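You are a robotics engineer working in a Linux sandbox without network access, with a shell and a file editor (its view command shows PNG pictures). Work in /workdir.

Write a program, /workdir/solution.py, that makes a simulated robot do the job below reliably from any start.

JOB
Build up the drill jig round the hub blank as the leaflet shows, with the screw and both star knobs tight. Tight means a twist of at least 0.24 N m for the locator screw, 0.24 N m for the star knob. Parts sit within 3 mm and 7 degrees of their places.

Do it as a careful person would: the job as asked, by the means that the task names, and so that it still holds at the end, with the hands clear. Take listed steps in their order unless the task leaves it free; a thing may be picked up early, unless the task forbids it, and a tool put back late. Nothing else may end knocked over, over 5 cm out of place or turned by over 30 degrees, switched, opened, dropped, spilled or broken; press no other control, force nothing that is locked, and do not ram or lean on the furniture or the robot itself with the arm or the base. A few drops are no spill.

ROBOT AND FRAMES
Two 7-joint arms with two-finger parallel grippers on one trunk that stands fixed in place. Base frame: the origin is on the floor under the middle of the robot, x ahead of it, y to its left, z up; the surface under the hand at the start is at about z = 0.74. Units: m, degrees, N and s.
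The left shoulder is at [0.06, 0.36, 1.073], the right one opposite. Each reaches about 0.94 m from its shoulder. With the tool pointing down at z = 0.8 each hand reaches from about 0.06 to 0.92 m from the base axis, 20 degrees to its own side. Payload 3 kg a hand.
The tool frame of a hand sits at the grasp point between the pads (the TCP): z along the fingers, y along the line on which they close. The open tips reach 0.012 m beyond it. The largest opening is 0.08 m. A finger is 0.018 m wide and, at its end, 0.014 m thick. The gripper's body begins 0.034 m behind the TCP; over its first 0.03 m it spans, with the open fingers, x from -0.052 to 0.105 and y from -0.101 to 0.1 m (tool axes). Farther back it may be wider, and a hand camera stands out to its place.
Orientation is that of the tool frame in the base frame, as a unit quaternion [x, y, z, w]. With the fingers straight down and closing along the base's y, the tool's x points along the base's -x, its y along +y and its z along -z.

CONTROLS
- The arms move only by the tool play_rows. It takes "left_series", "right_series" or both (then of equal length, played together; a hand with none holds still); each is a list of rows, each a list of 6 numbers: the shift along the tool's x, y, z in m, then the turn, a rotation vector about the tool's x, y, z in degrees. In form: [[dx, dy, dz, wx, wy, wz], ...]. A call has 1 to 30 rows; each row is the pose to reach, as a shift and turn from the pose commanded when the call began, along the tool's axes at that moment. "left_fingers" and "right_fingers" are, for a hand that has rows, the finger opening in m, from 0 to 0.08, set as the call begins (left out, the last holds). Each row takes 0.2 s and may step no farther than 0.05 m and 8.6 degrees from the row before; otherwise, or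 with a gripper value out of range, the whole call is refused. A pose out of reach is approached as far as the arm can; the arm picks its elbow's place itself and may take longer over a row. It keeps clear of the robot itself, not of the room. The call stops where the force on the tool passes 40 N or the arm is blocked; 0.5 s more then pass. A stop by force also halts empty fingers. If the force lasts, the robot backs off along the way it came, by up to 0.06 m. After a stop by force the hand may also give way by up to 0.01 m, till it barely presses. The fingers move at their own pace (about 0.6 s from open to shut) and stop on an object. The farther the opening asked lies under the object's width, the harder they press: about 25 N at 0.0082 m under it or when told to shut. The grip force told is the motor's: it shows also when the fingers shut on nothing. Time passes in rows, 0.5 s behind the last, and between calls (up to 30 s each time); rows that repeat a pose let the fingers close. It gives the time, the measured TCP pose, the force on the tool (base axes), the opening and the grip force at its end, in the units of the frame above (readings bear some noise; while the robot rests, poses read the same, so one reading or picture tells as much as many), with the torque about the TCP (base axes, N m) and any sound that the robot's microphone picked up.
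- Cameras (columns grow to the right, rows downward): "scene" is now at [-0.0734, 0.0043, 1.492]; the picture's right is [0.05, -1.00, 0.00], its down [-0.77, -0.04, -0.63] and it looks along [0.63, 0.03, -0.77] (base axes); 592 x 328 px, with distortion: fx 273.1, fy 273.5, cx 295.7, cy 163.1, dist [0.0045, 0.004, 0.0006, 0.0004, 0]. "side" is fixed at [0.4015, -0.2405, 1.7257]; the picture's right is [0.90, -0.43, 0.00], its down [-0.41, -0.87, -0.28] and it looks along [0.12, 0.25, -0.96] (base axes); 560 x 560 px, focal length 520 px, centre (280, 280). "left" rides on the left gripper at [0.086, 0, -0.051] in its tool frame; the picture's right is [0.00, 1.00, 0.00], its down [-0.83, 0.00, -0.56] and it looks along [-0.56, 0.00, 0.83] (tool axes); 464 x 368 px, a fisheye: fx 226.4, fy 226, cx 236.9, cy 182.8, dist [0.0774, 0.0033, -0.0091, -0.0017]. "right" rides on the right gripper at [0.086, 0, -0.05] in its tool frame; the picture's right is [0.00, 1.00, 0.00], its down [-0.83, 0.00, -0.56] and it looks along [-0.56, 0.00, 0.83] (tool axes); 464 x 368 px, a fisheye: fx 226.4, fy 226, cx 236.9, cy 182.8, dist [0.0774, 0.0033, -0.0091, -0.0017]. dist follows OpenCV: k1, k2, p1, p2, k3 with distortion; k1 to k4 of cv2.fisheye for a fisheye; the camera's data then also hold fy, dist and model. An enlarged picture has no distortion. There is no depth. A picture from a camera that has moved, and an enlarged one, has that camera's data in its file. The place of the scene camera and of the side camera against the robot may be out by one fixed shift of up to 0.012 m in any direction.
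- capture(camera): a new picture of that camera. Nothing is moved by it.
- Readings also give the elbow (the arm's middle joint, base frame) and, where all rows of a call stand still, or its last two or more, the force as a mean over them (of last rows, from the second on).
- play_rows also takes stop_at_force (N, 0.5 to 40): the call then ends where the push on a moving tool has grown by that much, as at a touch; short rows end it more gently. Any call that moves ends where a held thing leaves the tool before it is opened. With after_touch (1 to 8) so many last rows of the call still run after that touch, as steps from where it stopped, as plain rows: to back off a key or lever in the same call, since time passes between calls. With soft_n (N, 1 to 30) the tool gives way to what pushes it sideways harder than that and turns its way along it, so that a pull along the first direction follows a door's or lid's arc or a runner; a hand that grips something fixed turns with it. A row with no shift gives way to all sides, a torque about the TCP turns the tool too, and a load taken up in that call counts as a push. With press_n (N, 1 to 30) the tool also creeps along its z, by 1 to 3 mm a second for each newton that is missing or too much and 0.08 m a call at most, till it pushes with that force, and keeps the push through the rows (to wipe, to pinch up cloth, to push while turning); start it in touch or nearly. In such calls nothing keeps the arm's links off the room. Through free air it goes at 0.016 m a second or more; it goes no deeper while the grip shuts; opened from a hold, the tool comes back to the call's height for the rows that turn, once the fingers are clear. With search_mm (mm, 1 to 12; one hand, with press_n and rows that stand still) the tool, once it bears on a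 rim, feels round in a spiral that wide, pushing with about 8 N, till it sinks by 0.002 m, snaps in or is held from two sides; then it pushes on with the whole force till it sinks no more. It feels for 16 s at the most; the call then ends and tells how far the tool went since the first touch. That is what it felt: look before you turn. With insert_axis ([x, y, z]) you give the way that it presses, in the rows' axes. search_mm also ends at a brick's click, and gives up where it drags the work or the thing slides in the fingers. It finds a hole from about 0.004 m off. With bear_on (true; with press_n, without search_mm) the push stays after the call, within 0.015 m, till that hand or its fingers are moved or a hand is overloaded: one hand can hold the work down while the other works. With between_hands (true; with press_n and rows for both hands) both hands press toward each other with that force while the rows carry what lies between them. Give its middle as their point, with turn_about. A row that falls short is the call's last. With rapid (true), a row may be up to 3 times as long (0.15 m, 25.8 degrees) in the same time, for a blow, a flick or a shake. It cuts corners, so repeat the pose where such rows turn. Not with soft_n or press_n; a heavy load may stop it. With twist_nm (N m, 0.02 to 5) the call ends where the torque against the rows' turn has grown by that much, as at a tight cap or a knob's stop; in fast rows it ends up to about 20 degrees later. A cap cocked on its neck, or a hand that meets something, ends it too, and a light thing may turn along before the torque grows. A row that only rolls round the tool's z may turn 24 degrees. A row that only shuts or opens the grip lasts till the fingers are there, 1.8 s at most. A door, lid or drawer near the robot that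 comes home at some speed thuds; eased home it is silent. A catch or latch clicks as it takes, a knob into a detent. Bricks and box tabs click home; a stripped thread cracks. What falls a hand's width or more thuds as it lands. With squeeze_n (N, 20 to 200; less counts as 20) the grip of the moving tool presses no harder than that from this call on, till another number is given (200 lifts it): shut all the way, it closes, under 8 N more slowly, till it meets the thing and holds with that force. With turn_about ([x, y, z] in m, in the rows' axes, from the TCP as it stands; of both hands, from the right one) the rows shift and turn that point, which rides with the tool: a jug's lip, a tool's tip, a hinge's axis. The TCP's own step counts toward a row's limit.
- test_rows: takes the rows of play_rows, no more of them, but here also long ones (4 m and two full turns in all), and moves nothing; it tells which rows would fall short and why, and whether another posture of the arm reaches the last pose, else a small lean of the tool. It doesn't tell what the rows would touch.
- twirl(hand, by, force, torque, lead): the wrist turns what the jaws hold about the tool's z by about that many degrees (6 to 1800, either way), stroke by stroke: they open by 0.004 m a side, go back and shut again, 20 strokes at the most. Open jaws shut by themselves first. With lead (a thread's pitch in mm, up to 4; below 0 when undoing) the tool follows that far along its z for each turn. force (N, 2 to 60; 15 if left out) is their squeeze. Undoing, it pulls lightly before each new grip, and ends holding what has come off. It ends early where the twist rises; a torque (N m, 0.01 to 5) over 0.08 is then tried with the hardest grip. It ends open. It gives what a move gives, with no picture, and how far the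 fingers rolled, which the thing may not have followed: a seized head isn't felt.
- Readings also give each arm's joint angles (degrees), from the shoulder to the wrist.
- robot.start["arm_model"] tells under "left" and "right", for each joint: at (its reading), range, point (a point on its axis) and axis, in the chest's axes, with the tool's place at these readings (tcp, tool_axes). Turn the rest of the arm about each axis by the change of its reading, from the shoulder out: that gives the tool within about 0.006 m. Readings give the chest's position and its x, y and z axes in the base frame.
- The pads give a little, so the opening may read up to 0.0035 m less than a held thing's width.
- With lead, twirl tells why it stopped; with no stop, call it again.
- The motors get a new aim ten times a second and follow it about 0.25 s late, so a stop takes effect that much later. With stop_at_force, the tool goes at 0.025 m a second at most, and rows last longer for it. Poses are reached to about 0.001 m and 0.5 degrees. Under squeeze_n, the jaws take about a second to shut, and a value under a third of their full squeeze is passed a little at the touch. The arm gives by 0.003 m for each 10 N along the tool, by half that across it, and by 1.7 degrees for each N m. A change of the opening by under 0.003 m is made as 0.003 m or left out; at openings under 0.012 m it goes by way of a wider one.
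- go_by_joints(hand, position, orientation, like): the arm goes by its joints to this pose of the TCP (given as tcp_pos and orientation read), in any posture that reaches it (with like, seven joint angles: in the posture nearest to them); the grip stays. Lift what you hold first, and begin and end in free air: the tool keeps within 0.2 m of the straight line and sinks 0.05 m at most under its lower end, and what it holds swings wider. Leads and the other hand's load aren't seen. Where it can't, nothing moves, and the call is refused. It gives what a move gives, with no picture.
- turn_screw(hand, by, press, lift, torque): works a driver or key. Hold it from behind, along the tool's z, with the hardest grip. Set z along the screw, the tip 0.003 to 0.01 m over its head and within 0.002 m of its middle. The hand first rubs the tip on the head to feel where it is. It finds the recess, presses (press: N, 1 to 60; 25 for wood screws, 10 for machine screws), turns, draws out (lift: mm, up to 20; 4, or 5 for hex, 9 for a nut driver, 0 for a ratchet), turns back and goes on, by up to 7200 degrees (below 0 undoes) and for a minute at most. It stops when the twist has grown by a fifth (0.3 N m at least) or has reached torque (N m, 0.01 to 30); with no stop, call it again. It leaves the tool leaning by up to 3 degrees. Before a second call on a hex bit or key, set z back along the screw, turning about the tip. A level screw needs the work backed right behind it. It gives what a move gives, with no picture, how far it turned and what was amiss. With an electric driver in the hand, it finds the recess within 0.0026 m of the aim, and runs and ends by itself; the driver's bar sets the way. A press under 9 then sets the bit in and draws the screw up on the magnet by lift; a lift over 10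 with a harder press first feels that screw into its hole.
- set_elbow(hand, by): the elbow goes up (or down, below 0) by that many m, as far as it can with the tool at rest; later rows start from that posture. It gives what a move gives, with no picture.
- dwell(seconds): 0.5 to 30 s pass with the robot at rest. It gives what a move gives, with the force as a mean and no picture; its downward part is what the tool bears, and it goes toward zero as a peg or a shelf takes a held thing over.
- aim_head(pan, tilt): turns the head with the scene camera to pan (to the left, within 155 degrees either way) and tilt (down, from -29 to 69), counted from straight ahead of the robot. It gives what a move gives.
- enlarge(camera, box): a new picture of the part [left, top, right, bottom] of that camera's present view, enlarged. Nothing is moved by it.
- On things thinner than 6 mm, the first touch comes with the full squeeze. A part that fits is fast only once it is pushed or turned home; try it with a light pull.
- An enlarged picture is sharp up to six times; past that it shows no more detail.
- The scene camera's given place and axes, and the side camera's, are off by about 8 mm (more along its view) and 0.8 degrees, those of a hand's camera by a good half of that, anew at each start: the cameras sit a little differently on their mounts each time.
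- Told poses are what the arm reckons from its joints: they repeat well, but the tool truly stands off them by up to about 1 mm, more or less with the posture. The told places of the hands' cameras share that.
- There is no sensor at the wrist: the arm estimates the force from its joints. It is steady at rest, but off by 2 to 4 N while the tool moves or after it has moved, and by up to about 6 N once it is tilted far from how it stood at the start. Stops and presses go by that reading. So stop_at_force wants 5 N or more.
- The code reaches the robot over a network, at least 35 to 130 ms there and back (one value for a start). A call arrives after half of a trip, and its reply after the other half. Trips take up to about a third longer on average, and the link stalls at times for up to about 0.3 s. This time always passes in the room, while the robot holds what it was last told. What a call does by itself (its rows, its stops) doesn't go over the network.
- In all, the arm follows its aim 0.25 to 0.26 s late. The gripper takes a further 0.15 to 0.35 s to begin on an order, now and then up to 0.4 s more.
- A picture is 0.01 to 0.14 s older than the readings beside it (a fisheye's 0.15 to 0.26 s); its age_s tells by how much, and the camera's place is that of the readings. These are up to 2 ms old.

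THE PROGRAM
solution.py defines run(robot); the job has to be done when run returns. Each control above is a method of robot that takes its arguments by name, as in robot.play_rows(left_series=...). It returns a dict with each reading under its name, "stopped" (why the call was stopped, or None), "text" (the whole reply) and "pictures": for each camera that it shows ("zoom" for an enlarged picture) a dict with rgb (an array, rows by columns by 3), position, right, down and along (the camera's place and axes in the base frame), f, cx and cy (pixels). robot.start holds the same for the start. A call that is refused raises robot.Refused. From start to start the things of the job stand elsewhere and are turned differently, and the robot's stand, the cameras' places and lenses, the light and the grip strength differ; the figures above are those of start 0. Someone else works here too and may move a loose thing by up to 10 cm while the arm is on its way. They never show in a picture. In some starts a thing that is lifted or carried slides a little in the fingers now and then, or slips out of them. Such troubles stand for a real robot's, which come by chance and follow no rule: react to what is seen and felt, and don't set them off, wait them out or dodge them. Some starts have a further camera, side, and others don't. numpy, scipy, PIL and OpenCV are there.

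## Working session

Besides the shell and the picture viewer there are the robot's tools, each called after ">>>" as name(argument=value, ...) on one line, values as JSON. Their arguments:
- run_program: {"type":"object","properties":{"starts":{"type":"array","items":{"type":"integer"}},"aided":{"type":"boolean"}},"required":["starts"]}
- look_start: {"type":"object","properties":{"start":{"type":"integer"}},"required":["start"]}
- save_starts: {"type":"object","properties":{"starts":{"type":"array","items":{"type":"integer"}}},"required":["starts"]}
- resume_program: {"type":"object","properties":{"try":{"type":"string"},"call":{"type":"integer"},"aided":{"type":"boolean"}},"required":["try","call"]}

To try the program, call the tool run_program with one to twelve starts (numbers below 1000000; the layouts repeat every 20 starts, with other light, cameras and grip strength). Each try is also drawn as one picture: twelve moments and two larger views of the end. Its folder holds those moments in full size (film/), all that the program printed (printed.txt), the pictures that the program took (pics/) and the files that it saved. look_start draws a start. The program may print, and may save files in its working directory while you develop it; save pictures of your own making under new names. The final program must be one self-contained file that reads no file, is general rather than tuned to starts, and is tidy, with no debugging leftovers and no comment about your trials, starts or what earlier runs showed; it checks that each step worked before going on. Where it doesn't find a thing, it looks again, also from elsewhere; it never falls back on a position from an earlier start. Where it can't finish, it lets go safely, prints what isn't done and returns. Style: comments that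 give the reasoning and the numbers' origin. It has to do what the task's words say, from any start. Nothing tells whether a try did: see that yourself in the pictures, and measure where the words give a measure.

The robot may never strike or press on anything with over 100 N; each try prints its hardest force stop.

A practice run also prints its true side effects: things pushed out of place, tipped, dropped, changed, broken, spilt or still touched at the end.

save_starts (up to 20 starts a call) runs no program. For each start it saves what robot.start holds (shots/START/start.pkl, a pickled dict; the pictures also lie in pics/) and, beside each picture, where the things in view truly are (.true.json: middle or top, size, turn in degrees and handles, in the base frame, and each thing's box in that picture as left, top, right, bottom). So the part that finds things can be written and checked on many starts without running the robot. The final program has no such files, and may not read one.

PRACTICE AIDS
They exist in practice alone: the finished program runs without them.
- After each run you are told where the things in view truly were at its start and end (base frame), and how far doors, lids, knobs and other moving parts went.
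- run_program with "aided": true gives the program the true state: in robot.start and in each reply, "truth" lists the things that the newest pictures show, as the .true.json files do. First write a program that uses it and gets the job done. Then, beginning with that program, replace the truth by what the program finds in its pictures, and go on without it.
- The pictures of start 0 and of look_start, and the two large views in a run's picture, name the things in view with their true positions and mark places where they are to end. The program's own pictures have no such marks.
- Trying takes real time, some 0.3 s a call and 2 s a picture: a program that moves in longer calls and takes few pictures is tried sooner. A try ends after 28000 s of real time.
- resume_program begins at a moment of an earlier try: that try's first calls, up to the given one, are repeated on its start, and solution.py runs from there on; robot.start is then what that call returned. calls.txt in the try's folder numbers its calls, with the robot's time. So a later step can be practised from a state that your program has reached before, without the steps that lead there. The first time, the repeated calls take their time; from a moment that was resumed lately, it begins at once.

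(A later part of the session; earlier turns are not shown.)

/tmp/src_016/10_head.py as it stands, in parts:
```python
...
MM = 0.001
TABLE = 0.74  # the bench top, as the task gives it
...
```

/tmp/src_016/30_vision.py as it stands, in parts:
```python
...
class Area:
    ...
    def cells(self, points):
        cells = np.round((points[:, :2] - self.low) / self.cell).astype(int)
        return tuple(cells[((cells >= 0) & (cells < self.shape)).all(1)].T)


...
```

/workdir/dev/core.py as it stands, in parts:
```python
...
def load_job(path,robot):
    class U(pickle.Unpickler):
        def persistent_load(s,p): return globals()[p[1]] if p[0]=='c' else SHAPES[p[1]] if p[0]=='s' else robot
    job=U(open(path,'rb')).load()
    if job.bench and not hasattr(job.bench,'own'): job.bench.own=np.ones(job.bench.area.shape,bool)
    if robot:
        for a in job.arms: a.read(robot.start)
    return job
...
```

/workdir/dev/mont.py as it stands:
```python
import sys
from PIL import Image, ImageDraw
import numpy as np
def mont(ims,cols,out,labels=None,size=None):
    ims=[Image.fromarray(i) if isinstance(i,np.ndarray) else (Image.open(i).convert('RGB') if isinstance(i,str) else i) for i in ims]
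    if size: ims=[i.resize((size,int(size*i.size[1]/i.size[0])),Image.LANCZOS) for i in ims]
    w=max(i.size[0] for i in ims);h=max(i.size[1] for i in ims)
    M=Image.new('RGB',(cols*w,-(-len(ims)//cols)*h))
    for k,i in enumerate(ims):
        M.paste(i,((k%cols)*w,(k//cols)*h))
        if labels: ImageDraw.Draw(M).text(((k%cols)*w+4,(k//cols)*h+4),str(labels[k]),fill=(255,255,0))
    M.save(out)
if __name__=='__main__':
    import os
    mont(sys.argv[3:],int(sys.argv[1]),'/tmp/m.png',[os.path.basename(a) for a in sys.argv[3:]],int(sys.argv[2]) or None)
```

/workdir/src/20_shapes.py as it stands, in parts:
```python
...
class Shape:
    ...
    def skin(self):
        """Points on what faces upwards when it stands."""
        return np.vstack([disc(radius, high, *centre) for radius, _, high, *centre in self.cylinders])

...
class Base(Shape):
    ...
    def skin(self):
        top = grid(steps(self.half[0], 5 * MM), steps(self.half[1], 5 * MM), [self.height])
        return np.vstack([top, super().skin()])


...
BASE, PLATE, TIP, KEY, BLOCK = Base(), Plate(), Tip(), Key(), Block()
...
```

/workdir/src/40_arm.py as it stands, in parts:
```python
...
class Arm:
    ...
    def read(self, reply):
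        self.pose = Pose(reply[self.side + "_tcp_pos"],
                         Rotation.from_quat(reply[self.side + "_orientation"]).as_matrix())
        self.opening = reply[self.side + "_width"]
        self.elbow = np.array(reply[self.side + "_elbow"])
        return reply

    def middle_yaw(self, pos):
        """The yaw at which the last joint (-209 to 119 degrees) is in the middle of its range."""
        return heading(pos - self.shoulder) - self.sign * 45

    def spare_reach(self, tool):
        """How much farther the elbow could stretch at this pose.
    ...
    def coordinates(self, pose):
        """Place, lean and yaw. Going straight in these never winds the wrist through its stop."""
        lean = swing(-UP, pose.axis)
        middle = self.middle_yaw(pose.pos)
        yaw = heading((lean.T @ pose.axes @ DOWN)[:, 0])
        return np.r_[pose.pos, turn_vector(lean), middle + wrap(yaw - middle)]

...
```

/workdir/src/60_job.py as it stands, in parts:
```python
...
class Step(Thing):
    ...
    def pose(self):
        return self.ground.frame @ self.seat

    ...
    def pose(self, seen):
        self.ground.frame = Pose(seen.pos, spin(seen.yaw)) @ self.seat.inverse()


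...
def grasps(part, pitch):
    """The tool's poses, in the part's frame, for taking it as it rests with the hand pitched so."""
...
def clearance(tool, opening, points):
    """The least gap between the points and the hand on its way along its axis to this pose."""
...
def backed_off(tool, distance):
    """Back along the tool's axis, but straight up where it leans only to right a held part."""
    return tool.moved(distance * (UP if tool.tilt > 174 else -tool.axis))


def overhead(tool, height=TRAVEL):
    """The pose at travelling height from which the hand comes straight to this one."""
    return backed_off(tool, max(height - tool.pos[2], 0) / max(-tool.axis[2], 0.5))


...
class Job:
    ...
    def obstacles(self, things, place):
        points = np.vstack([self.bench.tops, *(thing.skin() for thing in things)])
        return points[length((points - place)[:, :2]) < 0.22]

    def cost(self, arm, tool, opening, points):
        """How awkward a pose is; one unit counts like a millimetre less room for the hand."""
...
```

```bash
cd /workdir && cat src/50_bench.py && cat dev/core.py dev/main.py dev/mk.sh dev/x4.py
```

```text
# ---------------------------------------------------------------------------
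# What is where on the bench
# ---------------------------------------------------------------------------

TRAY = 15 * MM  # the height of the wooden tray beside the jig
# Ranges of warmth, greenness and lightness against the bench top (see View.colours).
PAINTS = {
    "bench": ((-0.1, -0.06, -1.2), (0.06, 0.06, 0.6)),
    "steel": ((0.09, -0.06, -0.25), (0.36, 0.07, 9)),
    "black": ((0.04, -0.1, -9), (0.36, 0.04, -0.2)),
    "blue": ((-9, -0.1, -9), (-0.18, 0.1, 9)),
    "brass": ((0.5, 0.15, -9), (9, 9, 9)),
    "red": ((0.5, -9, -9), (9, -0.18, 9)),
    "yellow": ((0.8, 0.3, -9), (9, 9, 9)),
    "green": ((-9, 0.12, -9), (0.5, 9, 9)),
    "wood": ((0.45, -0.1, -9), (1.4, 0.22, 9)),
}


def painted(colours, paint):
    low, high = PAINTS[paint]
    return ((colours > low) & (colours < high)).all(-1)


def blobs(views, paint, height, smallest, largest):
    """Places, at this height, of the patches of a paint whose width lies between the bounds."""
    places = []
    for view in views:
        mask = cv2.morphologyEx(painted(view.colours, paint).astype(np.uint8), cv2.MORPH_OPEN, np.ones((3, 3)))
        _, _, stats, centres = cv2.connectedComponentsWithStats(mask)
        for stat, place in zip(stats[1:], view.on_level(centres[1:], height)):
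            width = np.sqrt(stat[cv2.CC_STAT_AREA] * 4 / np.pi) * view.pixel_size(place)
            if smallest < width < largest and all(length(place - other) > smallest / 2 for other in places):
                places.append(place)
    return places


def paint_share(views, paint, points, own=None):
    """How many of the points that the views show have this paint."""
    hits = [painted(sample(view.colours, view.project(points)), paint)[view.shows(points, own)] for view in views]
    return np.concatenate(hits).sum() / max(sum(map(len, hits)), 10)


class Thing:
    """A shape at the place where it was last seen or put."""

    def __init__(self, shape, pose):
        self.shape, self.pose = shape, pose

    def __iter__(self):
        return iter((self.shape, self.pose))

    @property
    def middle(self):
        return self.pose.out(UP * self.shape.height / 2)

    @property
    def rest(self):
        """That of its shape's resting poses which comes nearest."""
        return min(self.shape.rests, key=lambda rest: abs(rest.tilt - self.pose.tilt))

    @property
    def foot(self):
        """The point of the floor under its painted patch."""
        return self.pose.out(UP * self.shape.blob_height) - self.rest.out(UP * self.shape.blob_height)

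    def skin(self):
        return self.pose.out(self.shape.back() if self.pose.lying else self.shape.skin())

    def gap_to(self, point, floor=0):
        """How far the point is, seen from above, from what of the thing rises over a level."""
        skin = self.skin()
        return length((skin - point)[skin[:, 2] > floor + 3 * MM, :2]).min(initial=1.0)


def nearest_views(views, pose, shape):
    """Up to four views of the place, all by one arm: the two arms disagree by up to 3 mm."""
    views = [view for view in views if view.shows(pose.out([UP * shape.height / 2, UP * shape.height])).all()]
    views.sort(key=lambda view: view.pixel_size(pose.pos))
    return max(([view for view in views[:5] if view.side == side][:4] for side in ("left", "right")), key=len)


def sightings(views, shape, rest, floor, wanted):
    """Where the shape seems to rest in this way on a floor (level, paint, thing or None), as (score, Thing)."""
    height, ground, owner = floor
    if owner and ground == shape.paint:  # steel on steel makes no patch, so every place is tried
        places = owner.pose.out(grid(steps(0.06, 20 * MM), steps(0.08, 20 * MM), [0]))
    else:
        places = blobs(views, shape.paint, height + rest.out(UP * shape.blob_height)[2],
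                       0.8 * shape.radius, 4.5 * shape.radius)
    around = ring(max(shape.radius, shape.blob_height * rest.lying) + 8 * MM, 0)[0]
    for place in places:
        place = np.r_[place[:2], height]
        part = Thing(shape, rest.moved(place))
        seeing = nearest_views(views, part.pose, shape)
        if not seeing or not wanted(place) or owner and owner.gap_to(place) > 5 * MM:
            continue
        # The leaflet's drawings look like parts, but they have no such floor round them.
        if paint_share(seeing, ground, place + around) > 0.15:
            part.pose = locate(seeing, shape, part.pose, 12 * MM, deviations(5 * MM, 2 * MM, 0.01, 10),
                               shape.looks(rest))[0]
            colour = min(paint_share(seeing, shape.paint, part.skin(), shape) / 0.6, 1)
            yield match(seeing, shape, part.pose, 0.7 * MM) * colour, part


def identify(views, missing, known, inside):
    """Finds the missing shapes: the best sightings that no other thing explains."""
    def vacant(place):
        return inside(place) and all(thing.gap_to(place, place[2]) > 6 * MM for thing in [*known, *found])

    found, missing = [], list(missing)
    # Large things go first, since their bores and knobs look like small parts.
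    for large in (True, False):
        options, low = [], [(TABLE, "bench", None), (TABLE + 5 * MM, "wood", None)]  # in the tray's holes, or on card
        raised = [(TABLE + TRAY, "wood", None)] + [(thing.pose.pos[2] + thing.shape.deck, thing.shape.paint, thing)
                                                   for thing in [*known, *found] if thing.shape.deck]
        # What does not plainly stand on the bench may have fallen over, or onto something.
        for rests, floors, least in ((slice(1), low, 0.5), (slice(1, None), low, 0.5), (slice(None), raised, 0.3)):
            for shape in dict.fromkeys(shape for shape in missing if (shape.radius > 30 * MM) == large):
                for rest, floor in itertools.product(shape.rests[rests], floors):
                    options += sightings(views, shape, rest, floor, vacant)
            for score, thing in sorted(options, key=lambda option: -option[0]):
                if score > least and thing.shape in missing and vacant(thing.foot):
                    found.append(thing)
                    missing.remove(thing.shape)
    return found


class Bench:
    """A map of the bare bench top, and of the room that the things left unnamed may take up."""

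    def __init__(self, views, middle, things):
        self.area = area = Area(middle - [0.45, 0.55, 0], middle + [0.3, 0.5, 0], 4 * MM)
        bare = wood = looks = 0
        for view in views:
            colours, seen = view.from_above(view.colours, area, TABLE)
            bare, wood = bare + (painted(colours, "bench") & seen), wood + (painted(colours, "wood") & seen)
            looks = looks + seen
        # Taller things hide the bench beside them in most views, so a third of the votes is enough.
        bare, wood = bare > 0.3 * looks, ndimage.binary_opening(wood > 0.5 * looks, np.ones((3, 3)))
        beside = np.broadcast_to(bare.mean(0) < 0.1, area.shape)  # beyond the bench's side edge
        floor = ~np.maximum.accumulate(ndimage.binary_opening(bare), 0) & ~beside  # before its front edge
        named = self.footprints(thing for thing in things if thing.shape is not KEY) & ~wood
        taken = ndimage.binary_opening(~(bare | floor | named) | beside, np.ones((4, 4)))
        self.own, self.bare = ~beside & ~floor, ~taken & ~floor
        # The tallest block is 40 mm high. What reaches farther than 60 mm from the bare
        # bench is a neighbour's place, or a leaflet that leans back by 21 degrees or more.
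        remote = ndimage.distance_transform_edt(taken) * area.cell > 60 * MM
        heights = np.where(remote, 0.15, np.where(wood, TRAY, 41 * MM) * (taken & ~beside))
        labels = ndimage.label(ndimage.binary_opening(taken & ~wood & ~beside, np.ones((3, 3))))[0]
        leaflets = np.isin(labels, labels[remote]) & (labels > 0)
        ramps = np.cumsum(leaflets, 0) * area.cell / np.tan(np.radians(21))
        heights[leaflets] = np.minimum(ramps[leaflets], 0.27)
        self.tops = area.points(TABLE + heights)[heights > 0]

    def bears(self, place):
        return self.own[self.area.cells(place[None])].any()

    def footprints(self, things):
        covered = np.zeros(self.area.shape, bool)
        for thing in things:
            covered[self.area.cells(thing.skin())] = True
        return ndimage.binary_dilation(covered, np.ones((5, 5)))

    def free_spots(self, things, wanted):
        """Among the wanted places, those with the most bare bench round them."""
        room = ndimage.distance_transform_edt(self.bare & ~self.footprints(things))[::5, ::5]
        places = self.area.points(TABLE)[::5, ::5]
        room = np.minimum(room * wanted(places) * self.area.cell, 0.1)
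        places = places[room >= 0.8 * room.max()]
        return places[::-(-len(places) // 10)]  # ten at most

    def rule_out(self, place):
        self.bare &= length((self.area.points(TABLE) - place)[..., :2]) > 30 * MM

import glob,pickle,sys
sys.path.insert(0,'/workdir/dev')
for _f in sorted(glob.glob('/workdir/src/*.py')): exec(compile(open(_f).read(),_f,'exec'))
from mont import mont
np.set_printoptions(suppress=True,linewidth=200,precision=4)
def draw(view,items,scale=1):
    im=cv2.resize(view.rgb,None,fx=scale,fy=scale,interpolation=cv2.INTER_CUBIC).copy()
    for shape,pose in items:
        for u in view.outline(shape,pose)[1]:
            cv2.circle(im,tuple(np.round(((u+0.5)*scale-0.5)*16).astype(int)),16,(0,255,0) if getattr(shape,'paint','')!='steel' else (255,0,0),-1,cv2.LINE_AA,4)
    return im
def ortho(view,c,z,half,px):
    s=np.arange(-half,half,px); X,Y=np.meshgrid(-s,-s,indexing='ij')
    P=np.stack([c[0]+X,c[1]+Y,np.full_like(X,z)],-1)
    return sample(view.rgb,view.project(P))
def pack(v,tag=''):
    return dict(tag=tag,side=v.side,pic=dict(rgb=v.rgb,position=v.told.pos,right=v.told.axes[:,0],down=v.told.axes[:,1],along=v.told.axes[:,2],f=v.focal[0],fy=v.focal[1],cx=v.centre[0],cy=v.centre[1],dist=v.bend,model='fisheye' if v.bend is not None else None),tool=(v.tool.pos,v.tool.axes),opening=v.opening,mount=((v.told.inverse()@v.pose).pos,(v.told.inverse()@v.pose).axes))
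def unpack(d,mount=None):
    v=View(d['pic'],d.get('side','left'),mount or Pose(*d['mount']),Pose(*d['tool']),d['opening']); v.tag=d['tag']; return v
NOTES=[]
def note(tag,views,things,fit):
    """dev only: overlay pictures"""
    import os
    os.makedirs('ov',exist_ok=True)
    for v in views:
        n=len(NOTES); NOTES.append(pack(v,tag))
        NOTES[-1]['things']=[(t.shape.name,t.pose.pos,t.pose.axes) for t in things]
        NOTES[-1]['blockers']=[(t.shape.name,t.pose.pos,t.pose.axes) for t in v.blockers]
        pickle.dump(NOTES[-1],open(f'ov/{n:03d}.pkl','wb'))
        cv2.imwrite(f'ov/{n:03d}_{tag}.jpg',draw(v,things)[...,::-1])
        print(f'   [{n}] {tag} fit {fit:.2f}',[(t.pose.pos.round(4).tolist(),round(t.pose.yaw,1)) for t in things])
SHAPES={s.name:s for s in list(globals().values()) if isinstance(s,Shape)}
def layout_of(robot):
    T=pickle.load(open('/workdir/alltruth.pkl','rb'))
    now=np.array([t['centre'] for t in robot.start['truth']])
    return min(T,key=lambda k:np.linalg.norm(now[:,None]-np.array([t['centre'] for t in T[k]]),axis=2).min(1).sum()),T
def load_notes(run):
    out=[]
    for f in sorted(glob.glob(f'/workdir/runs/{run}/ov/*.pkl')):
        d=pickle.load(open(f,'rb')); v=unpack(d)
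        v.things=[Thing(SHAPES[n],Pose(p,a)) for n,p,a in d['things']]
        v.blockers=[Thing(SHAPES[n],Pose(p,a)) for n,p,a in d['blockers']]
        v.n=int(f[-7:-4]); out.append(v)
    return out
def bright(im,g=0.6): return (255*(im/255.)**g).astype(np.uint8)
class Timed:
    """dev only: real time per control, and the non-reading lines of replies"""
    def __init__(s,r): s.r=r; s.start=r.start; s.Refused=r.Refused; s.T={}; s.last=None; s.t=0
    def __getattr__(s,n):
        import time
        def f(**k):
            t=time.time(); rep=getattr(s.r,n)(**k); e=s.T.setdefault(n,[0,0]); e[0]+=1; e[1]+=time.time()-t
            if n in('twirl','turn_screw','set_elbow') or k.get('search_mm') or k.get('press_n') or (rep.get('stopped') and 'as much as was asked' not in rep['stopped']) or 'sound' in rep.get('text','') or 'short' in rep.get('text','') or 'reach' in rep.get('text',''):
                import re
                print('   >>',n,rep.get('t'),rep.get('stopped'),'|',' / '.join(l for l in rep['text'].split('\n') if not re.match(r'(left_|right_|chest|t:|head pan)',l))[:700])
            s.t=rep.get('t',s.t)
            if 'truth' in rep: s.last=rep['truth']
            return rep
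        return f
def load_start(s):
    f=glob.glob(f'/workdir/runs/00[89]_start{100+s}/views.pkl')[0]
    return [unpack(d) for d in pickle.load(open(f,'rb'))]
def load_cal(s):
    M=pickle.load(open('/workdir/dev/mounts.pkl','rb')); V=load_start(s)
    for v in V:
        side=v.tag.split()[0] if ' ' in v.tag else 'left'
        v.side=side; v.pose=v.told@Pose(*M[s,side][:2])
    return V,Pose(*M[s,'right'][2:])
def truth_things(s):
    T=pickle.load(open('/workdir/alltruth.pkl','rb'))
    return [Thing(SHAPES[t['name']],Pose([*t['centre'][:2],t['foot_top_z'][0]],spin(t['yaw']+(90 if t['name'] in('jig base','bush plate') else 0)))) for t in T[s%20]]
def found_things(s):
    return [Thing(SHAPES[n],Pose(p,a)) for n,p,a in pickle.load(open('/workdir/dev/found.pkl','rb'))[s]]
class Pk(pickle.Pickler):
    def persistent_id(s,o):
        if isinstance(o,type) and globals().get(o.__name__) is o and o.__module__==Pose.__module__: return ('c',o.__name__)
        if isinstance(o,Shape): return ('s',o.name)
        if isinstance(o,Timed): return ('r',)
def load_job(path,robot):
    class U(pickle.Unpickler):
        def persistent_load(s,p): return globals()[p[1]] if p[0]=='c' else SHAPES[p[1]] if p[0]=='s' else robot
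    job=U(open(path,'rb')).load()
    if job.bench and not hasattr(job.bench,'own'): job.bench.own=np.ones(job.bench.area.shape,bool)
    if robot:
        for a in job.arms: a.read(robot.start)
    return job
def dev_run(robot,body):
    """dev only: log to a file, overlay every match outside the surveys"""
    import time,traceback,os
    global match,identify
    out=sys.stdout; sys.stdout=open('log.txt','w',buffering=1); t0=time.time()
    robot=Timed(robot); m0,i0=match,identify; quiet=[0]; last=[None]
    def m(views,shape,pose,slack=0.3*MM):
        f=m0(views,shape,pose,slack)
        if not quiet[0] and views:
            note(sys._getframe(2 if sys._getframe(1).f_code.co_name=='locate' else 1).f_code.co_name,views[-1:],[Thing(shape,pose)],f)
        return f
    def i(views,missing,*a,**k):
        quiet[0]+=1
        pickle.dump([pack(v,'survey') for v in views],open(f'survey{len(NOTES):03d}.pkl','wb'))
        try: r=i0(views,missing,*a,**k)
        finally: quiet[0]-=1
        print(f'   identified {len(r)} of {len(missing)}',[(t.shape.name[:9],*t.middle.round(3).tolist(),round(t.pose.tilt)) for t in r]); return r
    match,identify=m,i
    def trace(cls,name,before=None,after=None):
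        f0=getattr(cls,name)
        def f(*a,**k):
            if before: before(*a,**k)
            r=f0(*a,**k)
            if after: after(r,*a,**k)
            return r
        f.__name__=name
        setattr(cls,name,f)
    r0=Arm.read
    def rd(a,rep):
        a.force=np.array(rep[a.side+'_force']); a.joints=np.array(rep[a.side+'_joint angles']).round(); return r0(a,rep)
    Arm.read=rd
    def at(job,action,*a):
        n=sum(v[0] for v in robot.T.values()); print('==',action.__name__,*[x.shape.name for x in a if hasattr(x,'shape')],'call',n,'t',robot.t,*[x.joints for x in job.arms])
        os.makedirs('state',exist_ok=True); Pk(open(f'state/{n:03d}.pkl','wb')).dump(job)
    trace(Job,'attempt',at)
    trace(Job,'pick',lambda j,arm,part,tool:print(f'   pick {arm.side} {part.shape.name} at {part.middle} tilt {part.pose.tilt:.0f} hand {arm.coordinates(part.pose@tool)[3:].round()} cost {j.best_grasp(part,j.done)[0]:.1f}'))
    trace(Job,'set_down',lambda j,arm:print('   set down',arm.held.shape.name),lambda r,j,arm:print('   set down at',j.loose[-1].pose.pos))
    trace(Job,'hand_over',lambda j,arm:print('   hand over',arm.held.shape.name),lambda r,j,arm:print('   handed over',[a.joints for a in j.arms]))
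    trace(Job,'calibrate',None,lambda r,j,arm:print('   calibrated',arm.side,r))
    trace(Job,'lower',None,lambda r,j,arm,goal,e:print('   down',(arm.pose.pos-goal.pos)/MM,arm.force))
    trace(Job,'screw_down',None,lambda r,j,arm,s,goal:print('   turned to',(arm.pose.pos-goal.pos)/MM))
    trace(Job,'inspect',None,lambda r,j,arm,s:print('   seat',r and (r.pose.pos-s.pose.pos)/MM))
    trace(Arm,'search',lambda a:print('   search from',a.pose.pos))
    trace(Arm,'seize',None,lambda r,a,p,w:print('   seized',a.held.pose.pos/MM,round(a.held.pose.tilt,1),a.opening))
    trace(Arm,'see_held',None,lambda r,a:print('   held',a.held.pose.pos/MM,round(a.held.pose.tilt,1),a.opening))
    try: body(robot)
    except Exception: traceback.print_exc(file=sys.stdout)
    print('real',time.time()-t0,robot.T)
    sys.stdout=out
    print(''.join(l for l in open('log.txt') if l.startswith(('Setback','Traceback','Not done','The jig')))[:1200])
_run=run
def run(robot):
    dev_run(robot,_run)
# snapshot the sources into one dev file, so later edits do not disturb queued runs
cd /workdir; (cat src/*.py; grep -v "^for _f in sorted" dev/core.py; cat ${1:-dev/main.py}) > solution.py; python3 -c "exec(open('/workdir/solution.py').read())"
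def body(robot):
    job=load_job('/workdir/runs/016_start406/state/104.pkl',robot)
    p0=Arm.play
    def play(a,poses,*x,**k):
        r=p0(a,poses,*x,**k)
        if 'twist_nm' in k: print('   twist',r['stopped'],r[a.side+'_wrist_torque'],r[a.side+'_finger_force'],a.pose.yaw-poses[0].yaw)
        return r
    Arm.play=play
    print([t[0] for t in job.tasks])
    for words,name,*a in [(t[0],t[1].__name__,*t[2:]) for t in job.tasks[:3]]:
        job.attempt(getattr(job,name),*a)
        print([(t['name'][:3],t['centre'],t['yaw']) for t in robot.capture(camera='side' if 'side' in robot.start['pictures'] else 'right')['truth'] if t['name'] in('locator screw','jig base')])
def run(robot): dev_run(robot,body)
```

```bash
cd /workdir && cat src/20_shapes.py
```

```text
# ---------------------------------------------------------------------------
# Shapes. A shape gives the edges that a camera at `eye` sees of it, as points
# with tangents in its own frame: origin under its middle, z up when it stands.
# All sizes were measured in calibrated close-ups and are written in mm.
# ---------------------------------------------------------------------------

def loop(points):
    return points, unit(np.roll(points, -1, 0) - np.roll(points, 1, 0))


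def ring(radius, height, centre=(0, 0), lobes=0.0):
    """A level circle, or with `lobes` the wavy rim of a six-pointed star."""
    count = int(np.clip(radius / MM * 5, 24, 72))
    angle = np.arange(count) * 2 * np.pi / count
    reach = radius + lobes * np.cos(6 * angle)
    return loop(np.c_[centre[0] + reach * np.cos(angle), centre[1] + reach * np.sin(angle),
                      np.full(count, height)])


def line(start, end, spacing=1.5 * MM):
    start, end = np.array(start, float), np.array(end, float)
    count = int(np.clip(length(end - start) / spacing, 3, 24))
    share = (np.arange(count)[:, None] + 0.5) / count
    return start + share * (end - start), np.tile(unit(end - start), (count, 1))


def flanks(eye, radius, low, high, centre=(0, 0)):
    """The two lines that bound an upright cylinder against its background."""
    towards = eye[:2] - centre
    if length(towards) < 1.5 * radius:
        return []
    half = np.arccos(radius / length(towards))
    angles = np.radians(heading(towards)) + np.array([-half, half])
    feet = np.asarray(centre) + radius * np.c_[np.cos(angles), np.sin(angles)]
    return [line([*foot, low], [*foot, high]) for foot in feet]


def behind_cylinder(points, eye, radius, low, high, centre=(0, 0)):
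    """Which points an upright cylinder hides; it is taken a little small to spare its own edges."""
    radius, low, high = radius - 0.3 * MM, low + 0.1 * MM, high - 0.1 * MM
    ray = eye - points + 1e-9
    cuts = (np.array([low, high]) - points[:, 2:]) / ray[:, 2:]
    enter, leave = np.maximum(cuts.min(1), 0), np.minimum(cuts.max(1), 1)
    start, run = points[:, :2] - centre, ray[:, :2]
    nearest = np.clip(-(start * run).sum(1) / (run * run).sum(1), enter, leave)
    return (enter < leave) & (length(start + nearest[:, None] * run) < radius)


def behind_box(points, eye, low, high):
    ray = eye - points + 1e-9
    first, second = (low - points) / ray, (high - points) / ray
    enter = np.maximum(np.minimum(first, second).max(1), 0)
    return enter < np.minimum(np.maximum(first, second).min(1), 1)


def rectangle(half, height):
    corners = [np.r_[half * signs, height] for signs in ((1, 1), (1, -1), (-1, -1), (-1, 1))]
    return [line(a, b) for a, b in zip(corners, corners[1:] + corners[:1])]


def disc(radius, height, centre=(0, 0)):
    """Points all over a level disc, some 4 mm apart."""
    return np.vstack([ring(r, height, centre)[0] for r in np.arange(radius, 0, -4 * MM)])


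class Shape:
    cylinders = ()  # (radius, from, to[, centre]) of what hides things behind it
    grip = width = 0.0  # the TCP's height over its foot, and the fingers' opening, when it is held
    grip_yaws = seat_yaws = np.arange(0, 360, 10)  # the ways the hand may be turned against it, and it in its seat
    pitches = (0, 10, -10, 20, -20, 30, -30)  # the ways the hand may lean about its closing line
    lobes = 0.0
    deck = 0.0  # the height of a flat that is large enough for a dropped part to stay on
    sway = 0.3  # the tilt between the pads that a picture of it can tell
    search_yaws = (0,)  # the turns at which it looks different
    tilts = ()  # how it may lie when it has fallen: on a side of the convex hull of its `profile`

    @property
    def opening(self):
        """The fingers' opening that leaves 5 mm on each side of it."""
        return self.width + 3 * self.lobes + 10 * MM

    @property
    def blob_height(self):
        """The height of the middle of its painted patch in a picture."""
        return 0.6 * self.height

    @cached_property
    def rests(self):
        """The poses in which it can rest on a level, upright first, with its patch over the origin."""
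        rests = [Pose(np.zeros(3))]
        for axes in (turn([tilt, 0, 0]) for tilt in self.tilts):
            depth = (self.profile @ [axes[2, 1], -axes[2, 2]]).max()
            rests.append(Pose([0, -axes[1, 2] * self.blob_height, depth], axes))
        return rests

    def looks(self, pose):
        """The turns about the vertical at which it looks different when it rests like this."""
        return np.arange(0, 360, 10) if pose.lying else self.search_yaws

    def skin(self):
        """Points on what faces upwards when it stands."""
        return np.vstack([disc(radius, high, *centre) for radius, _, high, *centre in self.cylinders])

    def hides(self, points, eye):
        hidden = np.zeros(len(points), bool)
        for cylinder in self.cylinders:
            hidden |= behind_cylinder(points, eye, *cylinder)
        return hidden

    def edges(self, eye):
        points, tangents = (np.concatenate(column) for column in zip(*self.curves(eye)))
        seen = ~self.hides(points, eye)
        return points[seen], tangents[seen]


class Turned(Shape):
    """A stack of cylinders (radius, from, to) with circular edges (radius, height)."""

    def __init__(self, name, paint, grip, width, stack, rings, tilts=(), lobes=0.0, deck=0.0):
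        self.name, self.paint, self.tilts = name, paint, tilts
        self.grip, self.width, self.lobes, self.deck = np.array([grip, width, lobes, deck]) * MM
        if lobes:
            self.grip_yaws = np.arange(0, 360, 60)  # two lobes on each pad
            self.search_yaws = steps(30, 5)
        self.stack = np.array(stack) * MM
        self.height = self.stack[-1, 2]
        widest = self.stack[:, 0].max()
        self.radius = widest + self.lobes
        self.rings = [ring(r, h, lobes=self.lobes * (r > 0.8 * widest)) for r, h in np.array(rings) * MM]
        self.cylinders = [(r - self.lobes * (r == widest) / 2, low, high) for r, low, high in self.stack]
        self.smooth = [row for row in self.stack if not (lobes and row[0] == widest)]
        self.profile = np.vstack([self.stack[:, [0, 1]], self.stack[:, [0, 2]]])
        # A fallen part is taken by its lowest cylinder, which leaves its usual grip free for the other hand.
        self.stem_width = 2 * self.stack[0, 0]
        self.stem_end = min(self.grip - 15.5 * MM, self.stack[0, 2] - 2 * MM)

    def curves(self, eye):
        return self.rings + [flank for row in self.smooth for flank in flanks(eye, *row)]

    def back(self):
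        """Points on what faces upwards when it lies."""
        return np.array([level(radius, angle, height) for radius, low, high in self.stack
                         for angle in (45, 90, 135) for height in np.arange(low, high, 2 * MM)])


def level(radius, angle, height=0.0):
    return np.array([radius * np.cos(np.radians(angle)), radius * np.sin(np.radians(angle)), height])


class Base(Shape):
    """The jig's base; its x points from the recess to the single rear hole, the studs lie on y."""
    name, paint = "jig base", "steel"
    half = np.array([55, 90]) * MM
    height, deck, stud_top, stud_radius = np.array([20, 20, 86.4, 5]) * MM
    holes = [level(36 * MM, angle, 20 * MM) for angle in (0, 120, 240)]
    studs = [level(72 * MM, angle) for angle in (90, -90)]
    cylinders = [(5 * MM, 20 * MM, 86 * MM, stud[:2]) for stud in studs]

    def curves(self, eye):
        curves = rectangle(self.half, self.height) + [ring(12.6 * MM, self.height)]
        curves += [ring(4.3 * MM, self.height, hole[:2]) for hole in self.holes]
        for stud in self.studs:
            curves += flanks(eye, self.stud_radius, self.height, self.stud_top - 14 * MM, stud[:2])
            curves += [ring(4.1 * MM, self.stud_top, stud[:2])]
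        return curves

    def skin(self):
        top = grid(steps(self.half[0], 5 * MM), steps(self.half[1], 5 * MM), [self.height])
        return np.vstack([top, super().skin()])


class Plate(Shape):
    """The bush plate: a rhombus with round corners, long along y, with a handle in its middle."""
    name, paint = "bush plate", "red"
    thickness, height, radius, grip, width = np.array([12, 37, 87, 30, 20]) * MM
    grip_yaws = seat_yaws = np.array([0, 180])  # so that the hand's camera sees both stud holes
    search_yaws = steps(90, 4)
    blob_height = deck = thickness
    large_holes = [level(35 * MM, angle, 12 * MM) for angle in (135, -45)]
    small_holes = [level(35 * MM, angle, 12 * MM) for angle in (45, -135)]
    cylinders = [(9 * MM, 12 * MM, 26 * MM), (10 * MM, 26 * MM, 36 * MM)]

    def __init__(self):
        # The rim is the hull of three circles: its reach in a direction is the largest of theirs.
        angle = np.radians(np.arange(0, 360, 2))
        self.normals = np.c_[np.cos(angle), np.sin(angle)]
        circles = np.array([(0, 72, 15), (0, -72, 15), (0, 0, 52)]) * MM
        reaches = self.normals @ circles[:, :2].T + circles[:, 2]
        self.reach, touched = reaches.max(1), circles[reaches.argmax(1)]
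        hull = touched[:, :2] + touched[:, 2:] * self.normals
        hull = np.vstack([hull, hull[:1]])
        run = np.r_[0, np.cumsum(length(np.diff(hull, axis=0)))]
        even = np.linspace(0, run[-1], 120, endpoint=False)
        self.rim = np.c_[np.interp(even, run, hull[:, 0]), np.interp(even, run, hull[:, 1])]

    def curves(self, eye):
        curves = [loop(np.c_[self.rim, np.full(len(self.rim), self.thickness)])]
        for holes, radius in ((self.large_holes, 8.7), (self.small_holes, 6.7), (Base.studs, 5.8)):
            curves += [ring(radius * MM, self.thickness, hole[:2]) for hole in holes]
        return curves + flanks(eye, *self.cylinders[1])

    def skin(self):
        top = np.vstack([self.rim * share for share in np.arange(1, 0.2, -0.1)])
        return np.vstack([np.c_[top, np.full(len(top), self.thickness)], super().skin()])

    def hides(self, points, eye):
        hidden = super().hides(points, eye)
        for height in (0, self.thickness - 0.1 * MM):
            share = (height - points[:, 2]) / (eye[2] - points[:, 2])
            crossing = points[:, :2] + share[:, None] * (eye - points)[:, :2]
            hidden |= (share > 0) & (crossing @ self.normals.T < self.reach).all(1)
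        return hidden


class Tip(Shape):
    """The six-sided end of the key's shaft, where it is when the key stands in its block."""
    name = "key's tip"
    low, high = np.array([6, 15]) * MM

    def curves(self, eye):
        ends = [line(*(level(3.46 * MM, a, self.low) for a in (angle, angle + 60)), 0.6 * MM)
                for angle in range(0, 360, 60) if level(1, angle + 30) @ eye > 0]
        return ends + flanks(eye, 3.1 * MM, self.low, self.high)


class Key(Shape):
    """The hex key, standing on its tip: a shaft under a T-handle with round edges that lies along x."""
    name, paint = "hex key", "yellow"
    height, radius, grip, width, rounding = np.array([112.5, 37, 100.5, 16, 3.5]) * MM
    half = np.array([36, 8, 10]) * MM  # of the handle
    grip_yaws, pitches, sway = np.array([0, 180]), (0,), 1.5
    search_yaws = steps(90, 6)
    blob_height = height - half[2]
    tilts, profile = (87,), np.array([(3, 6), (8, 97.5)]) * MM
    stem_width, stem_end = np.array([6, 76.5]) * MM

    def curves(self, eye):
        curves = TIP.curves(eye) + flanks(eye, 3.1 * MM, TIP.high, 78.5 * MM)
        middle = UP * (self.height - self.half[2])
        core = self.half - self.rounding
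        for along, first, second in (np.roll(np.eye(3), k, 0) for k in range(3)):
            for a, b in itertools.product((first, -first), (second, -second)):
                edge = middle + (a + b) * core
                out = unit(np.cross(along, eye - edge))
                out *= np.sign(out @ a)
                if out @ b > 0:  # only then does this round edge bound the handle against its background
                    edge = edge + out * self.rounding
                    curves.append(line(edge - along * core, edge + along * core))
        return curves

    def hides(self, points, eye):
        middle, inner = UP * (self.height - self.half[2]), self.half - 0.5 * self.rounding
        return behind_box(points, eye, middle - inner, middle + inner)

    def skin(self):
        return grid(steps(self.half[0], 4 * MM), steps(self.half[1], 4 * MM), [self.height])

    def back(self):
        return grid(steps(self.half[0], 4 * MM), [self.half[1]], self.blob_height + steps(6 * MM, 3 * MM))


class Block(Shape):
    """The square block in whose middle the key stands."""
    name = "key's block"
    half, height = np.array([30, 30]) * MM, 38.5 * MM
    search_yaws = steps(45, 3)

    def curves(self, eye):
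        return rectangle(self.half, self.height)


# The open tips reach 12 mm past the TCP; each grip height leaves them 1 to 4 mm over the
# surface below the gripped stretch once the part is in place.
BASE, PLATE, TIP, KEY, BLOCK = Base(), Plate(), Tip(), Key(), Block()
LOCATOR = Turned("centre locator", "steel", 24, 24, [(12, 0, 24.3), (10.1, 24.3, 27)],
                 [(12, 1), (12, 24.3), (10.1, 27), (4.4, 27), (4.4, 0)], (90, 180))
SCREW = Turned("locator screw", "black", 49.5, 13, [(4, 0, 35), (9, 35, 35.6), (6.5, 35.6, 42.6)],
               [(4, 0.7), (9, 35.3), (6.4, 42.6), (3.8, 42.6)], (82, 110, 180))
BUTTON = Turned("rest button", "blue", 23, 18, [(3.9, 0, 9), (9, 9, 17), (8, 17, 18.6)],
                [(3.7, 0.4), (9, 9), (8, 18.6)], (60, 90, 180))
HUB = Turned("hub blank", "steel", 25, 40, [(46, 0, 9.8), (20, 9.8, 28)],
             [(46, 0.5), (46, 9.8), (20.2, 9.8), (20.1, 28), (12.4, 28), (12.4, 0)], deck=9.8)
SLEEVE = Turned("spacer sleeve", "steel", 39, 22, [(11, 0, 41), (10.2, 41, 42)],
                [(11, 1), (11, 41), (10.2, 42), (5.4, 42), (5.4, 0)], (90,))
KNOB = Turned("star knob", "black", 23, 31, [(10, 0, 9.7), (16.2, 9.7, 22.6)],
              [(10.1, 0.3), (16.25, 9.7), (16.25, 21.4), (15.1, 22.6), (6.5, 22.6), (5.3, 0)], (58, 90, 180), 1.6)
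LARGE_BUSH = Turned("large drill bush", "black", 25.5, 22, [(7.9, 0, 12), (10.9, 12, 22)],
                    [(7.4, 0.7), (10.9, 12), (10.9, 22), (4.5, 22), (4.5, 0)], (76, 90, 180))
SMALL_BUSH = Turned("small drill bush", "brass", 25.5, 18, [(5.9, 0, 12), (8.9, 12, 22)],
                    [(5.6, 0.9), (8.9, 12), (8.9, 22), (2.5, 22), (2.5, 0)], (76, 90, 180))
```

```bash
cd /workdir && cat src/30_vision.py
```

```text
# ---------------------------------------------------------------------------
# Pictures, and fitting shapes to their edges
# ---------------------------------------------------------------------------

def sample(image, pixels):
    """Bilinear values of an image at pixels of any array shape; zero outside it."""
    flat = pixels.reshape(-1, 2).astype(np.float32)
    padded = np.resize(flat, (-(-len(flat) // 512), 512, 2))  # remap wants a modest width
    values = cv2.remap(image, padded, None, cv2.INTER_LINEAR)
    return values.reshape(padded.shape[0] * 512, -1)[:len(flat)].reshape(*pixels.shape[:-1], -1)


class Lens:
    """The geometry of one picture: a pinhole, or a fisheye by OpenCV's model."""

    def __init__(self, picture, pose):
        self.pose = pose
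        self.focal = np.array([picture["f"], picture.get("fy", picture["f"])])
        self.centre = np.array([picture["cx"], picture["cy"]])
        self.size = np.array(picture["rgb"].shape[1::-1])
        self.bend = picture["dist"] if picture.get("model") == "fisheye" else None

    def project(self, points):
        local = self.pose.into(points)
        if self.bend is None:
            return local[..., :2] / np.maximum(local[..., 2:], 1e-3) * self.focal + self.centre
        angle = np.arctan2(length(local[..., :2]), local[..., 2])
        bent = angle * np.polyval([*self.bend[::-1], 1], angle ** 2)
        return unit(local[..., :2]) * bent[..., None] * self.focal + self.centre

    def inside(self, pixels, margin=2):
        return ((pixels > margin) & (pixels < self.size - 1 - margin)).all(-1)

    def on_level(self, pixels, height):
        """Where the rays of an enlarged picture's pixels meet a level plane."""
        rays = np.c_[(np.reshape(pixels, (-1, 2)) - self.centre) / self.focal, np.ones(np.size(pixels) // 2)]
        rays = rays @ self.pose.axes.T
        return self.pose.pos + rays * (height - self.pose.pos[2]) / np.minimum(rays[:, 2:], -0.3)

    def pixel_size(self, point):
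        return length(point - self.pose.pos) / self.focal[0]


class Area:
    """A rectangle of the bench, cut into square cells."""

    def __init__(self, low, high, cell):
        self.low, self.cell = np.array(low[:2]), cell
        self.shape = tuple(np.ceil((np.array(high[:2]) - self.low) / cell).astype(int))

    def place(self, cells, height):
        cells = np.asarray(cells)
        return np.concatenate([self.low + cells * self.cell, np.broadcast_to(height, cells.shape[:-1])[..., None]], -1)

    def points(self, height):
        return self.place(np.moveaxis(np.indices(self.shape), 0, -1), height)

    def cells(self, points):
        cells = np.round((points[:, :2] - self.low) / self.cell).astype(int)
        return tuple(cells[((cells >= 0) & (cells < self.shape)).all(1)].T)


def told_camera(picture):
    axes = np.column_stack([picture["right"], picture["down"], picture["along"]])
    return Pose(picture["position"], Rotation.from_matrix(axes).as_matrix())


class View(Lens):
    """A hand camera's picture, with the camera's calibrated pose and the hand's pose and opening."""

    def __init__(self, picture, side, mount, tool, opening):
        self.side, self.told = side, told_camera(picture)
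        super().__init__(picture, self.told @ mount)
        self.rgb, self.tool, self.opening = picture["rgb"], tool, opening
        self.blockers = []  # (shape, pose) of things known to stand in the picture
        # In the logarithm, edges on black parts count like those on bright ones.
        self.shade = np.log(self.rgb.astype(np.float32) + 20)
        self.fields = {}

    @cached_property
    def colours(self):
        """Warmth, greenness and lightness of each pixel against the bench top's, as logarithms.

        The colour cast changes from picture to picture. The bench top serves as
        the reference because it is the bluest large surface in sight.
        """
        logs = np.log(cv2.GaussianBlur(self.rgb.astype(np.float32), (0, 0), 1.2) + 8)
        colours = logs @ np.array([[1, -0.5, 1 / 3], [0, 1, 1 / 3], [-1, -0.5, 1 / 3]], np.float32)
        some = colours[::4, ::4].reshape(-1, 3)
        bench = some[abs(some[:, 0] - np.percentile(some[:, 0], 12)) < 0.08]
        colours -= np.median(bench, 0)
        colours[self.rgb.min(2) > 245, :2] = 0.2, 0  # a burnt-out highlight has lost its hue: it counts as steel
        return colours

    @cached_property
    def fine_slopes(self):
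        return self.slopes(1.0)

    def slopes(self, blur):
        smooth = cv2.GaussianBlur(self.shade, (0, 0), blur)
        return [cv2.Sobel(smooth, -1, *order, scale=blur / 8) for order in ((1, 0), (0, 1))]

    def from_above(self, image, area, height):
        """The image as it lies on a level plane, in the cells of an Area."""
        points = area.points(height)
        return sample(image, self.project(points)), self.shows(points.reshape(-1, 3)).reshape(area.shape)

    def edge_field(self, blur):
        """Per pixel the edge's doubled direction as a vector, whose length saturates at 1.

        Doubling makes dark-to-bright and bright-to-dark the same, as shiny
        parts need, and lets clutter average out to zero.
        """
        blur = float(np.clip(2 ** (round(2 * np.log2(blur)) / 2), 0.7, 8))
        if blur not in self.fields:
            across, down = self.slopes(max(0.7, blur * 0.6))
            field = np.stack([(across ** 2 - down ** 2).mean(2), 2 * (across * down).mean(2)], 2)
            field /= length(field)[..., None] + 0.03 ** 2  # half value: a step of 8 % in brightness
            self.fields[blur] = cv2.GaussianBlur(field, (0, 0), blur * 0.5)
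        return self.fields[blur]

    def shows(self, points, own=None):
        """Which points lie in the picture, hidden neither by the fingers nor by another shape."""
        seen = self.inside(self.project(points))
        for shape, pose in self.blockers:
            if shape is not own:
                seen &= ~shape.hides(pose.into(points), pose.into(self.pose.pos))
        local, eye = self.tool.into(points), self.tool.into(self.pose.pos)
        for low, high in hand_boxes(self.opening)[:7]:
            seen &= ~behind_box(local, eye, low - 0.5 * MM, high + 0.5 * MM)
        return seen

    def outline(self, shape, pose):
        """The shape's visible edge points (base frame), their pixels and their normals there."""
        points, tangents = shape.edges(pose.into(self.pose.pos))
        points, tangents = pose.out(points), tangents @ pose.axes.T
        seen = self.shows(points, shape)
        points, tangents = points[seen], tangents[seen]
        pixels = self.project(points)
        along = unit(self.project(points + 0.1 * MM * tangents) - pixels)
        return points, pixels, along[:, ::-1] * [1, -1]


def agreement(views, shape, pose, shifts, slack):
    """How well the shape's edges match the views (0 to 1) at each shift, within `slack`."""
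    total, count = np.zeros(len(shifts)), 0
    for view in views:
        points, _, normals = view.outline(shape, pose)
        if len(points):
            field = view.edge_field(slack / view.pixel_size(pose.pos))
            found = sample(field, view.project(points + shifts[:, None]))
            wanted = np.c_[normals[:, 0] ** 2 - normals[:, 1] ** 2, 2 * normals.prod(1)]
            total += (found * wanted).sum((1, 2))
            count += len(points)
    return total / max(count, 30)


def match(views, shape, pose, slack=0.3 * MM):
    return agreement(views, shape, pose, np.zeros((1, 3)), slack)[0]


def search(views, shape, poses, shifts, slack):
    """The best of the poses, each tried at all shifts."""
    scores = np.array([agreement(views, shape, pose, shifts, slack) for pose in poses])
    which, where = np.unravel_index(scores.argmax(), scores.shape)
    return poses[which].moved(shifts[where])


def edge_gaps(view, shape, pose, reach):
    """Looks across each edge of the shape for the picture's edge.

    Gives the points, the direction in which each one's move shows in the
    picture, how far it has to move that way, and a weight.
    """
    points, pixels, normals = view.outline(shape, pose)
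    if not len(points):
        return points, points, np.zeros(0), np.zeros(0)
    span = max(reach / view.pixel_size(pose.pos), 1.5)
    offsets = steps(1.5 * span, 0.5)
    spots = pixels[:, None] + offsets[:, None] * normals[:, None]
    across, down = (sample(slope, spots) for slope in view.fine_slopes)
    strength = length(across * normals[:, None, :1] + down * normals[:, None, 1:])
    peak = np.zeros_like(strength, bool)
    peak[:, 1:-1] = (strength[:, 1:-1] >= strength[:, :-2]) & (strength[:, 1:-1] > strength[:, 2:])
    merit = peak * strength / (strength + 0.1) * np.exp(-0.5 * (offsets / span) ** 2)
    rows, best = np.arange(len(points)), np.clip(merit.argmax(1), 1, len(offsets) - 2)
    before, at, after = (strength[rows, best + k] for k in (-1, 0, 1))
    gap = offsets[best] + 0.25 * np.clip((before - after) / (before - 2 * at + after - 1e-9), -1, 1)
    # Pixels along the normal for a metre along each of the base's axes.
    rate = np.stack([((view.project(points + 0.1 * MM * axis) - pixels) * normals).sum(1)
                     for axis in np.eye(3)], 1) / (0.1 * MM)
    weight = peak[rows, best] * at ** 2 / (at ** 2 + 0.04 ** 2)
    return points, unit(rate), gap / length(rate), weight


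def robust_step(design, gaps, weights, prior, drift, scale):
    """Least squares that discounts gaps over `scale`; `prior` holds the unknowns' deviations.

    Neighbouring edge points err together, so each counts as good to 0.5 mm only.
    """
    step = np.zeros(design.shape[1])
    for _ in range(6):
        trust = weights / (1 + ((gaps - design @ step) / scale) ** 2) / (0.5 * MM) ** 2
        step = np.linalg.solve((design.T * trust) @ design + np.diag(prior ** -2.0),
                               (design.T * trust) @ gaps - drift / prior ** 2)
    return step


def deviations(shift, rise, tilt, yaw):
    return np.r_[shift, shift, rise, np.radians([tilt, tilt, yaw])]


def refine(views, shape, pose, prior, reach=1.2 * MM):
    """Shifts the shape, and turns it about its grip point, until its edges lie on the pictures' edges."""
    drift, pivot = np.zeros(6), Pose(UP * shape.grip)
    for span in np.geomspace(reach, 0.35 * MM, 5):
        found = [edge_gaps(view, shape, pose, span) for view in views]
        points, ways, gaps, weights = (np.concatenate(column) for column in zip(*found))
        design = np.c_[ways, np.cross(points - pose.out(pivot.pos), ways)]
        step = robust_step(design, gaps, weights, prior, drift, span / 2)
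        pose, drift = (pose @ pivot).nudged(step) @ pivot.inverse(), drift + step
    return pose


def locate(views, shape, pose, reach, prior, yaws=(0,), plane=np.eye(3)):
    """Finds a shape whose place is known to within `reach` in a plane; gives its pose and its match."""
    step = np.clip(reach / 6, 0.5 * MM, 4 * MM)
    poses = [pose.spun(yaw, UP * shape.blob_height) for yaw in yaws]
    pose = search(views, shape, poses, grid(steps(reach, step), steps(reach, step), [0]) @ plane.T, step)
    pose = refine(views, shape, pose, prior, max(step, 1.2 * MM))
    return pose, match(views, shape, pose)


def fit_mount(views, fits, jig):
    """The camera's offset on its mount, and the jig's pose, from the jig as fitted in each view alone."""
    marks = np.array([*BASE.holes, *(stud + UP * BASE.height for stud in BASE.studs)])
    seen = [view.project(fit.out(marks)) for view, fit in zip(views, fits)]
    prior = np.r_[[5 * MM] * 3, np.radians([0.5] * 3), deviations(0.02, 0.02, 0.4, 10)]

    def unpack(values):
        return Pose(np.zeros(3)).nudged(values[:6]), jig.nudged(values[6:])

    def errors(values):
        mount, pose = unpack(values)
        gaps = []
        for view, pixels in zip(views, seen):
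            view.pose = view.told @ mount
            gaps.append((view.project(pose.out(marks)) - pixels) * view.pixel_size(pose.pos))
        return np.r_[np.ravel(gaps) / (0.3 * MM), values / prior]

    best = least_squares(errors, np.zeros(12), x_scale=prior, loss="soft_l1").x
    return *unpack(best), np.sqrt(np.mean(errors(best)[:-12] ** 2)) * 0.3 * MM


def hand_boxes(opening):
    """The hand as boxes (low corner, high corner) in the tool frame: fingers first, then the rest."""
    half = opening / 2 / MM
    boxes = []
    for width, inner, outer, back, front in ((9, 0.5, 14, -7, 12), (10, 5, 20, -16, -7),
                                             (10.5, 6, 27, -34, -16)):
        boxes += [((-width, half + inner, back), (width, half + outer, front)),
                  ((-width, -half - outer, back), (width, -half - inner, front))]
    boxes += [((-23, -101, -100), (23, 101, -34)),  # body
              ((-52, -17, -100), (-23, 17, -48)),  # the small box on its back
              ((23, -17, -100), (106, 17, -48)),  # camera and its arm
              ((-48, -105, -300), (48, 105, -100))]  # wrist, with its handle and cable
    return np.array(boxes) * MM
```

```bash
cd /workdir && cat > /tmp/a.py <<'E'
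exec(open('/workdir/dev/core.py').read())
job=load_job('/workdir/runs/019_start406/state/266.pkl',None)
print([(t.shape.name,t.pose.pos.round(3),round(t.pose.yaw)) for t in job.loose]); print(job.base.pose.pos,job.base.pose.yaw)
part=[t for t in job.loose if t.shape is PLATE][0]
points=job.obstacles([t for t in job.done+job.loose if t is not part],part.pose.pos)
for pitch in Shape.pitches:
  for arm in job.arms:
    for tool in grasps(part,pitch):
        g=part.pose@tool
        print(pitch,arm.side,round(arm.coordinates(g)[6]-arm.middle_yaw(g.pos)),round(min(arm.spare_reach(g),arm.spare_reach(overhead(g))),3),round(clearance(g,PLATE.opening,points)/MM),round(clearance(backed_off(g,.07),PLATE.opening,points)/MM),job.cost(arm,g,PLATE.opening,points))
a=job.bench.area
H=np.zeros(a.shape); H[a.cells(job.bench.tops)]=job.bench.tops[:,2]-TABLE
im=cv2.applyColorMap((np.clip(H/0.27,0,1)**0.6*255).astype(np.uint8),cv2.COLORMAP_JET)
for t in job.done+job.loose: im[a.cells(t.skin())]=(255,255,255)
cv2.imwrite('/tmp/h.png',cv2.resize(im[::-1,::-1],None,fx=4,fy=4,interpolation=cv2.INTER_NEAREST))
E
python3 /tmp/a.py; ls runs/019_start406 runs/019_start406/film
```

```text
[('bush plate', array([0.433, 0.303, 0.74 ]), -6), ('star knob', array([0.443, 0.008, 0.742]), 12), ('large drill bush', array([0.747, 0.13 , 0.739]), 0), ('small drill bush', array([ 0.688, -0.222,  0.741]), 0), ('star knob', array([0.511, 0.004, 0.74 ]), 31), ('small drill bush', array([ 0.47 , -0.054,  0.737]), 0), ('large drill bush', array([ 0.587, -0.224,  0.741]), 0), ('hex key', array([ 0.407, -0.097,  0.742]), 76)]
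[0.6341 0.0597 0.7405] -0.006284624614727424
0 left 48 0.404 -14 -8 inf
0 left -132 0.404 -14 -8 inf
0 right -111 0.035 -14 -8 inf
0 right 69 0.035 -14 -8 inf
10 left 48 0.33 -12 -6 inf
10 left -132 0.441 -16 -10 inf
10 right -111 0.001 -12 -6 inf
10 right 69 0.052 -16 -10 inf
-10 left 48 0.441 -16 -10 inf
-10 left -132 0.33 -12 -6 inf
-10 right -111 0.052 -16 -10 inf
-10 right 69 0.001 -12 -6 inf
20 left 48 0.253 -10 -4 inf
20 left -132 0.459 -18 -12 inf
20 right -111 -0.038 -10 -4 inf
20 right 69 0.062 -18 -12 inf
-20 left 48 0.459 -18 -12 inf
-20 left -132 0.253 -10 -4 inf
-20 right -111 0.062 -18 -12 inf
-20 right 69 -0.038 -10 -4 inf
30 left 48 0.172 -8 -2 inf
30 left -132 0.464 -20 -14 inf
30 right -111 -0.084 -8 -2 inf
30 right 69 0.068 -20 -14 inf
-30 left 48 0.464 -20 -14 inf
-30 left -132 0.172 -14 -2 inf
-30 right -111 0.068 -20 -14 inf
-30 right 69 -0.084 -14 -2 inf
runs/019_start406:
calls.txt
film
film.png
log.txt
ov
pics
printed.txt
solution.py
state
survey014.pkl
survey166.pkl

runs/019_start406/film:
00_0s.png
01_26s.png
02_48s.png
03_72s.png
04_129s.png
05_153s.png
06_280s.png
07_343s.png
08_432s.png
09_538s.png
10_670s.png
11_855s.png
```

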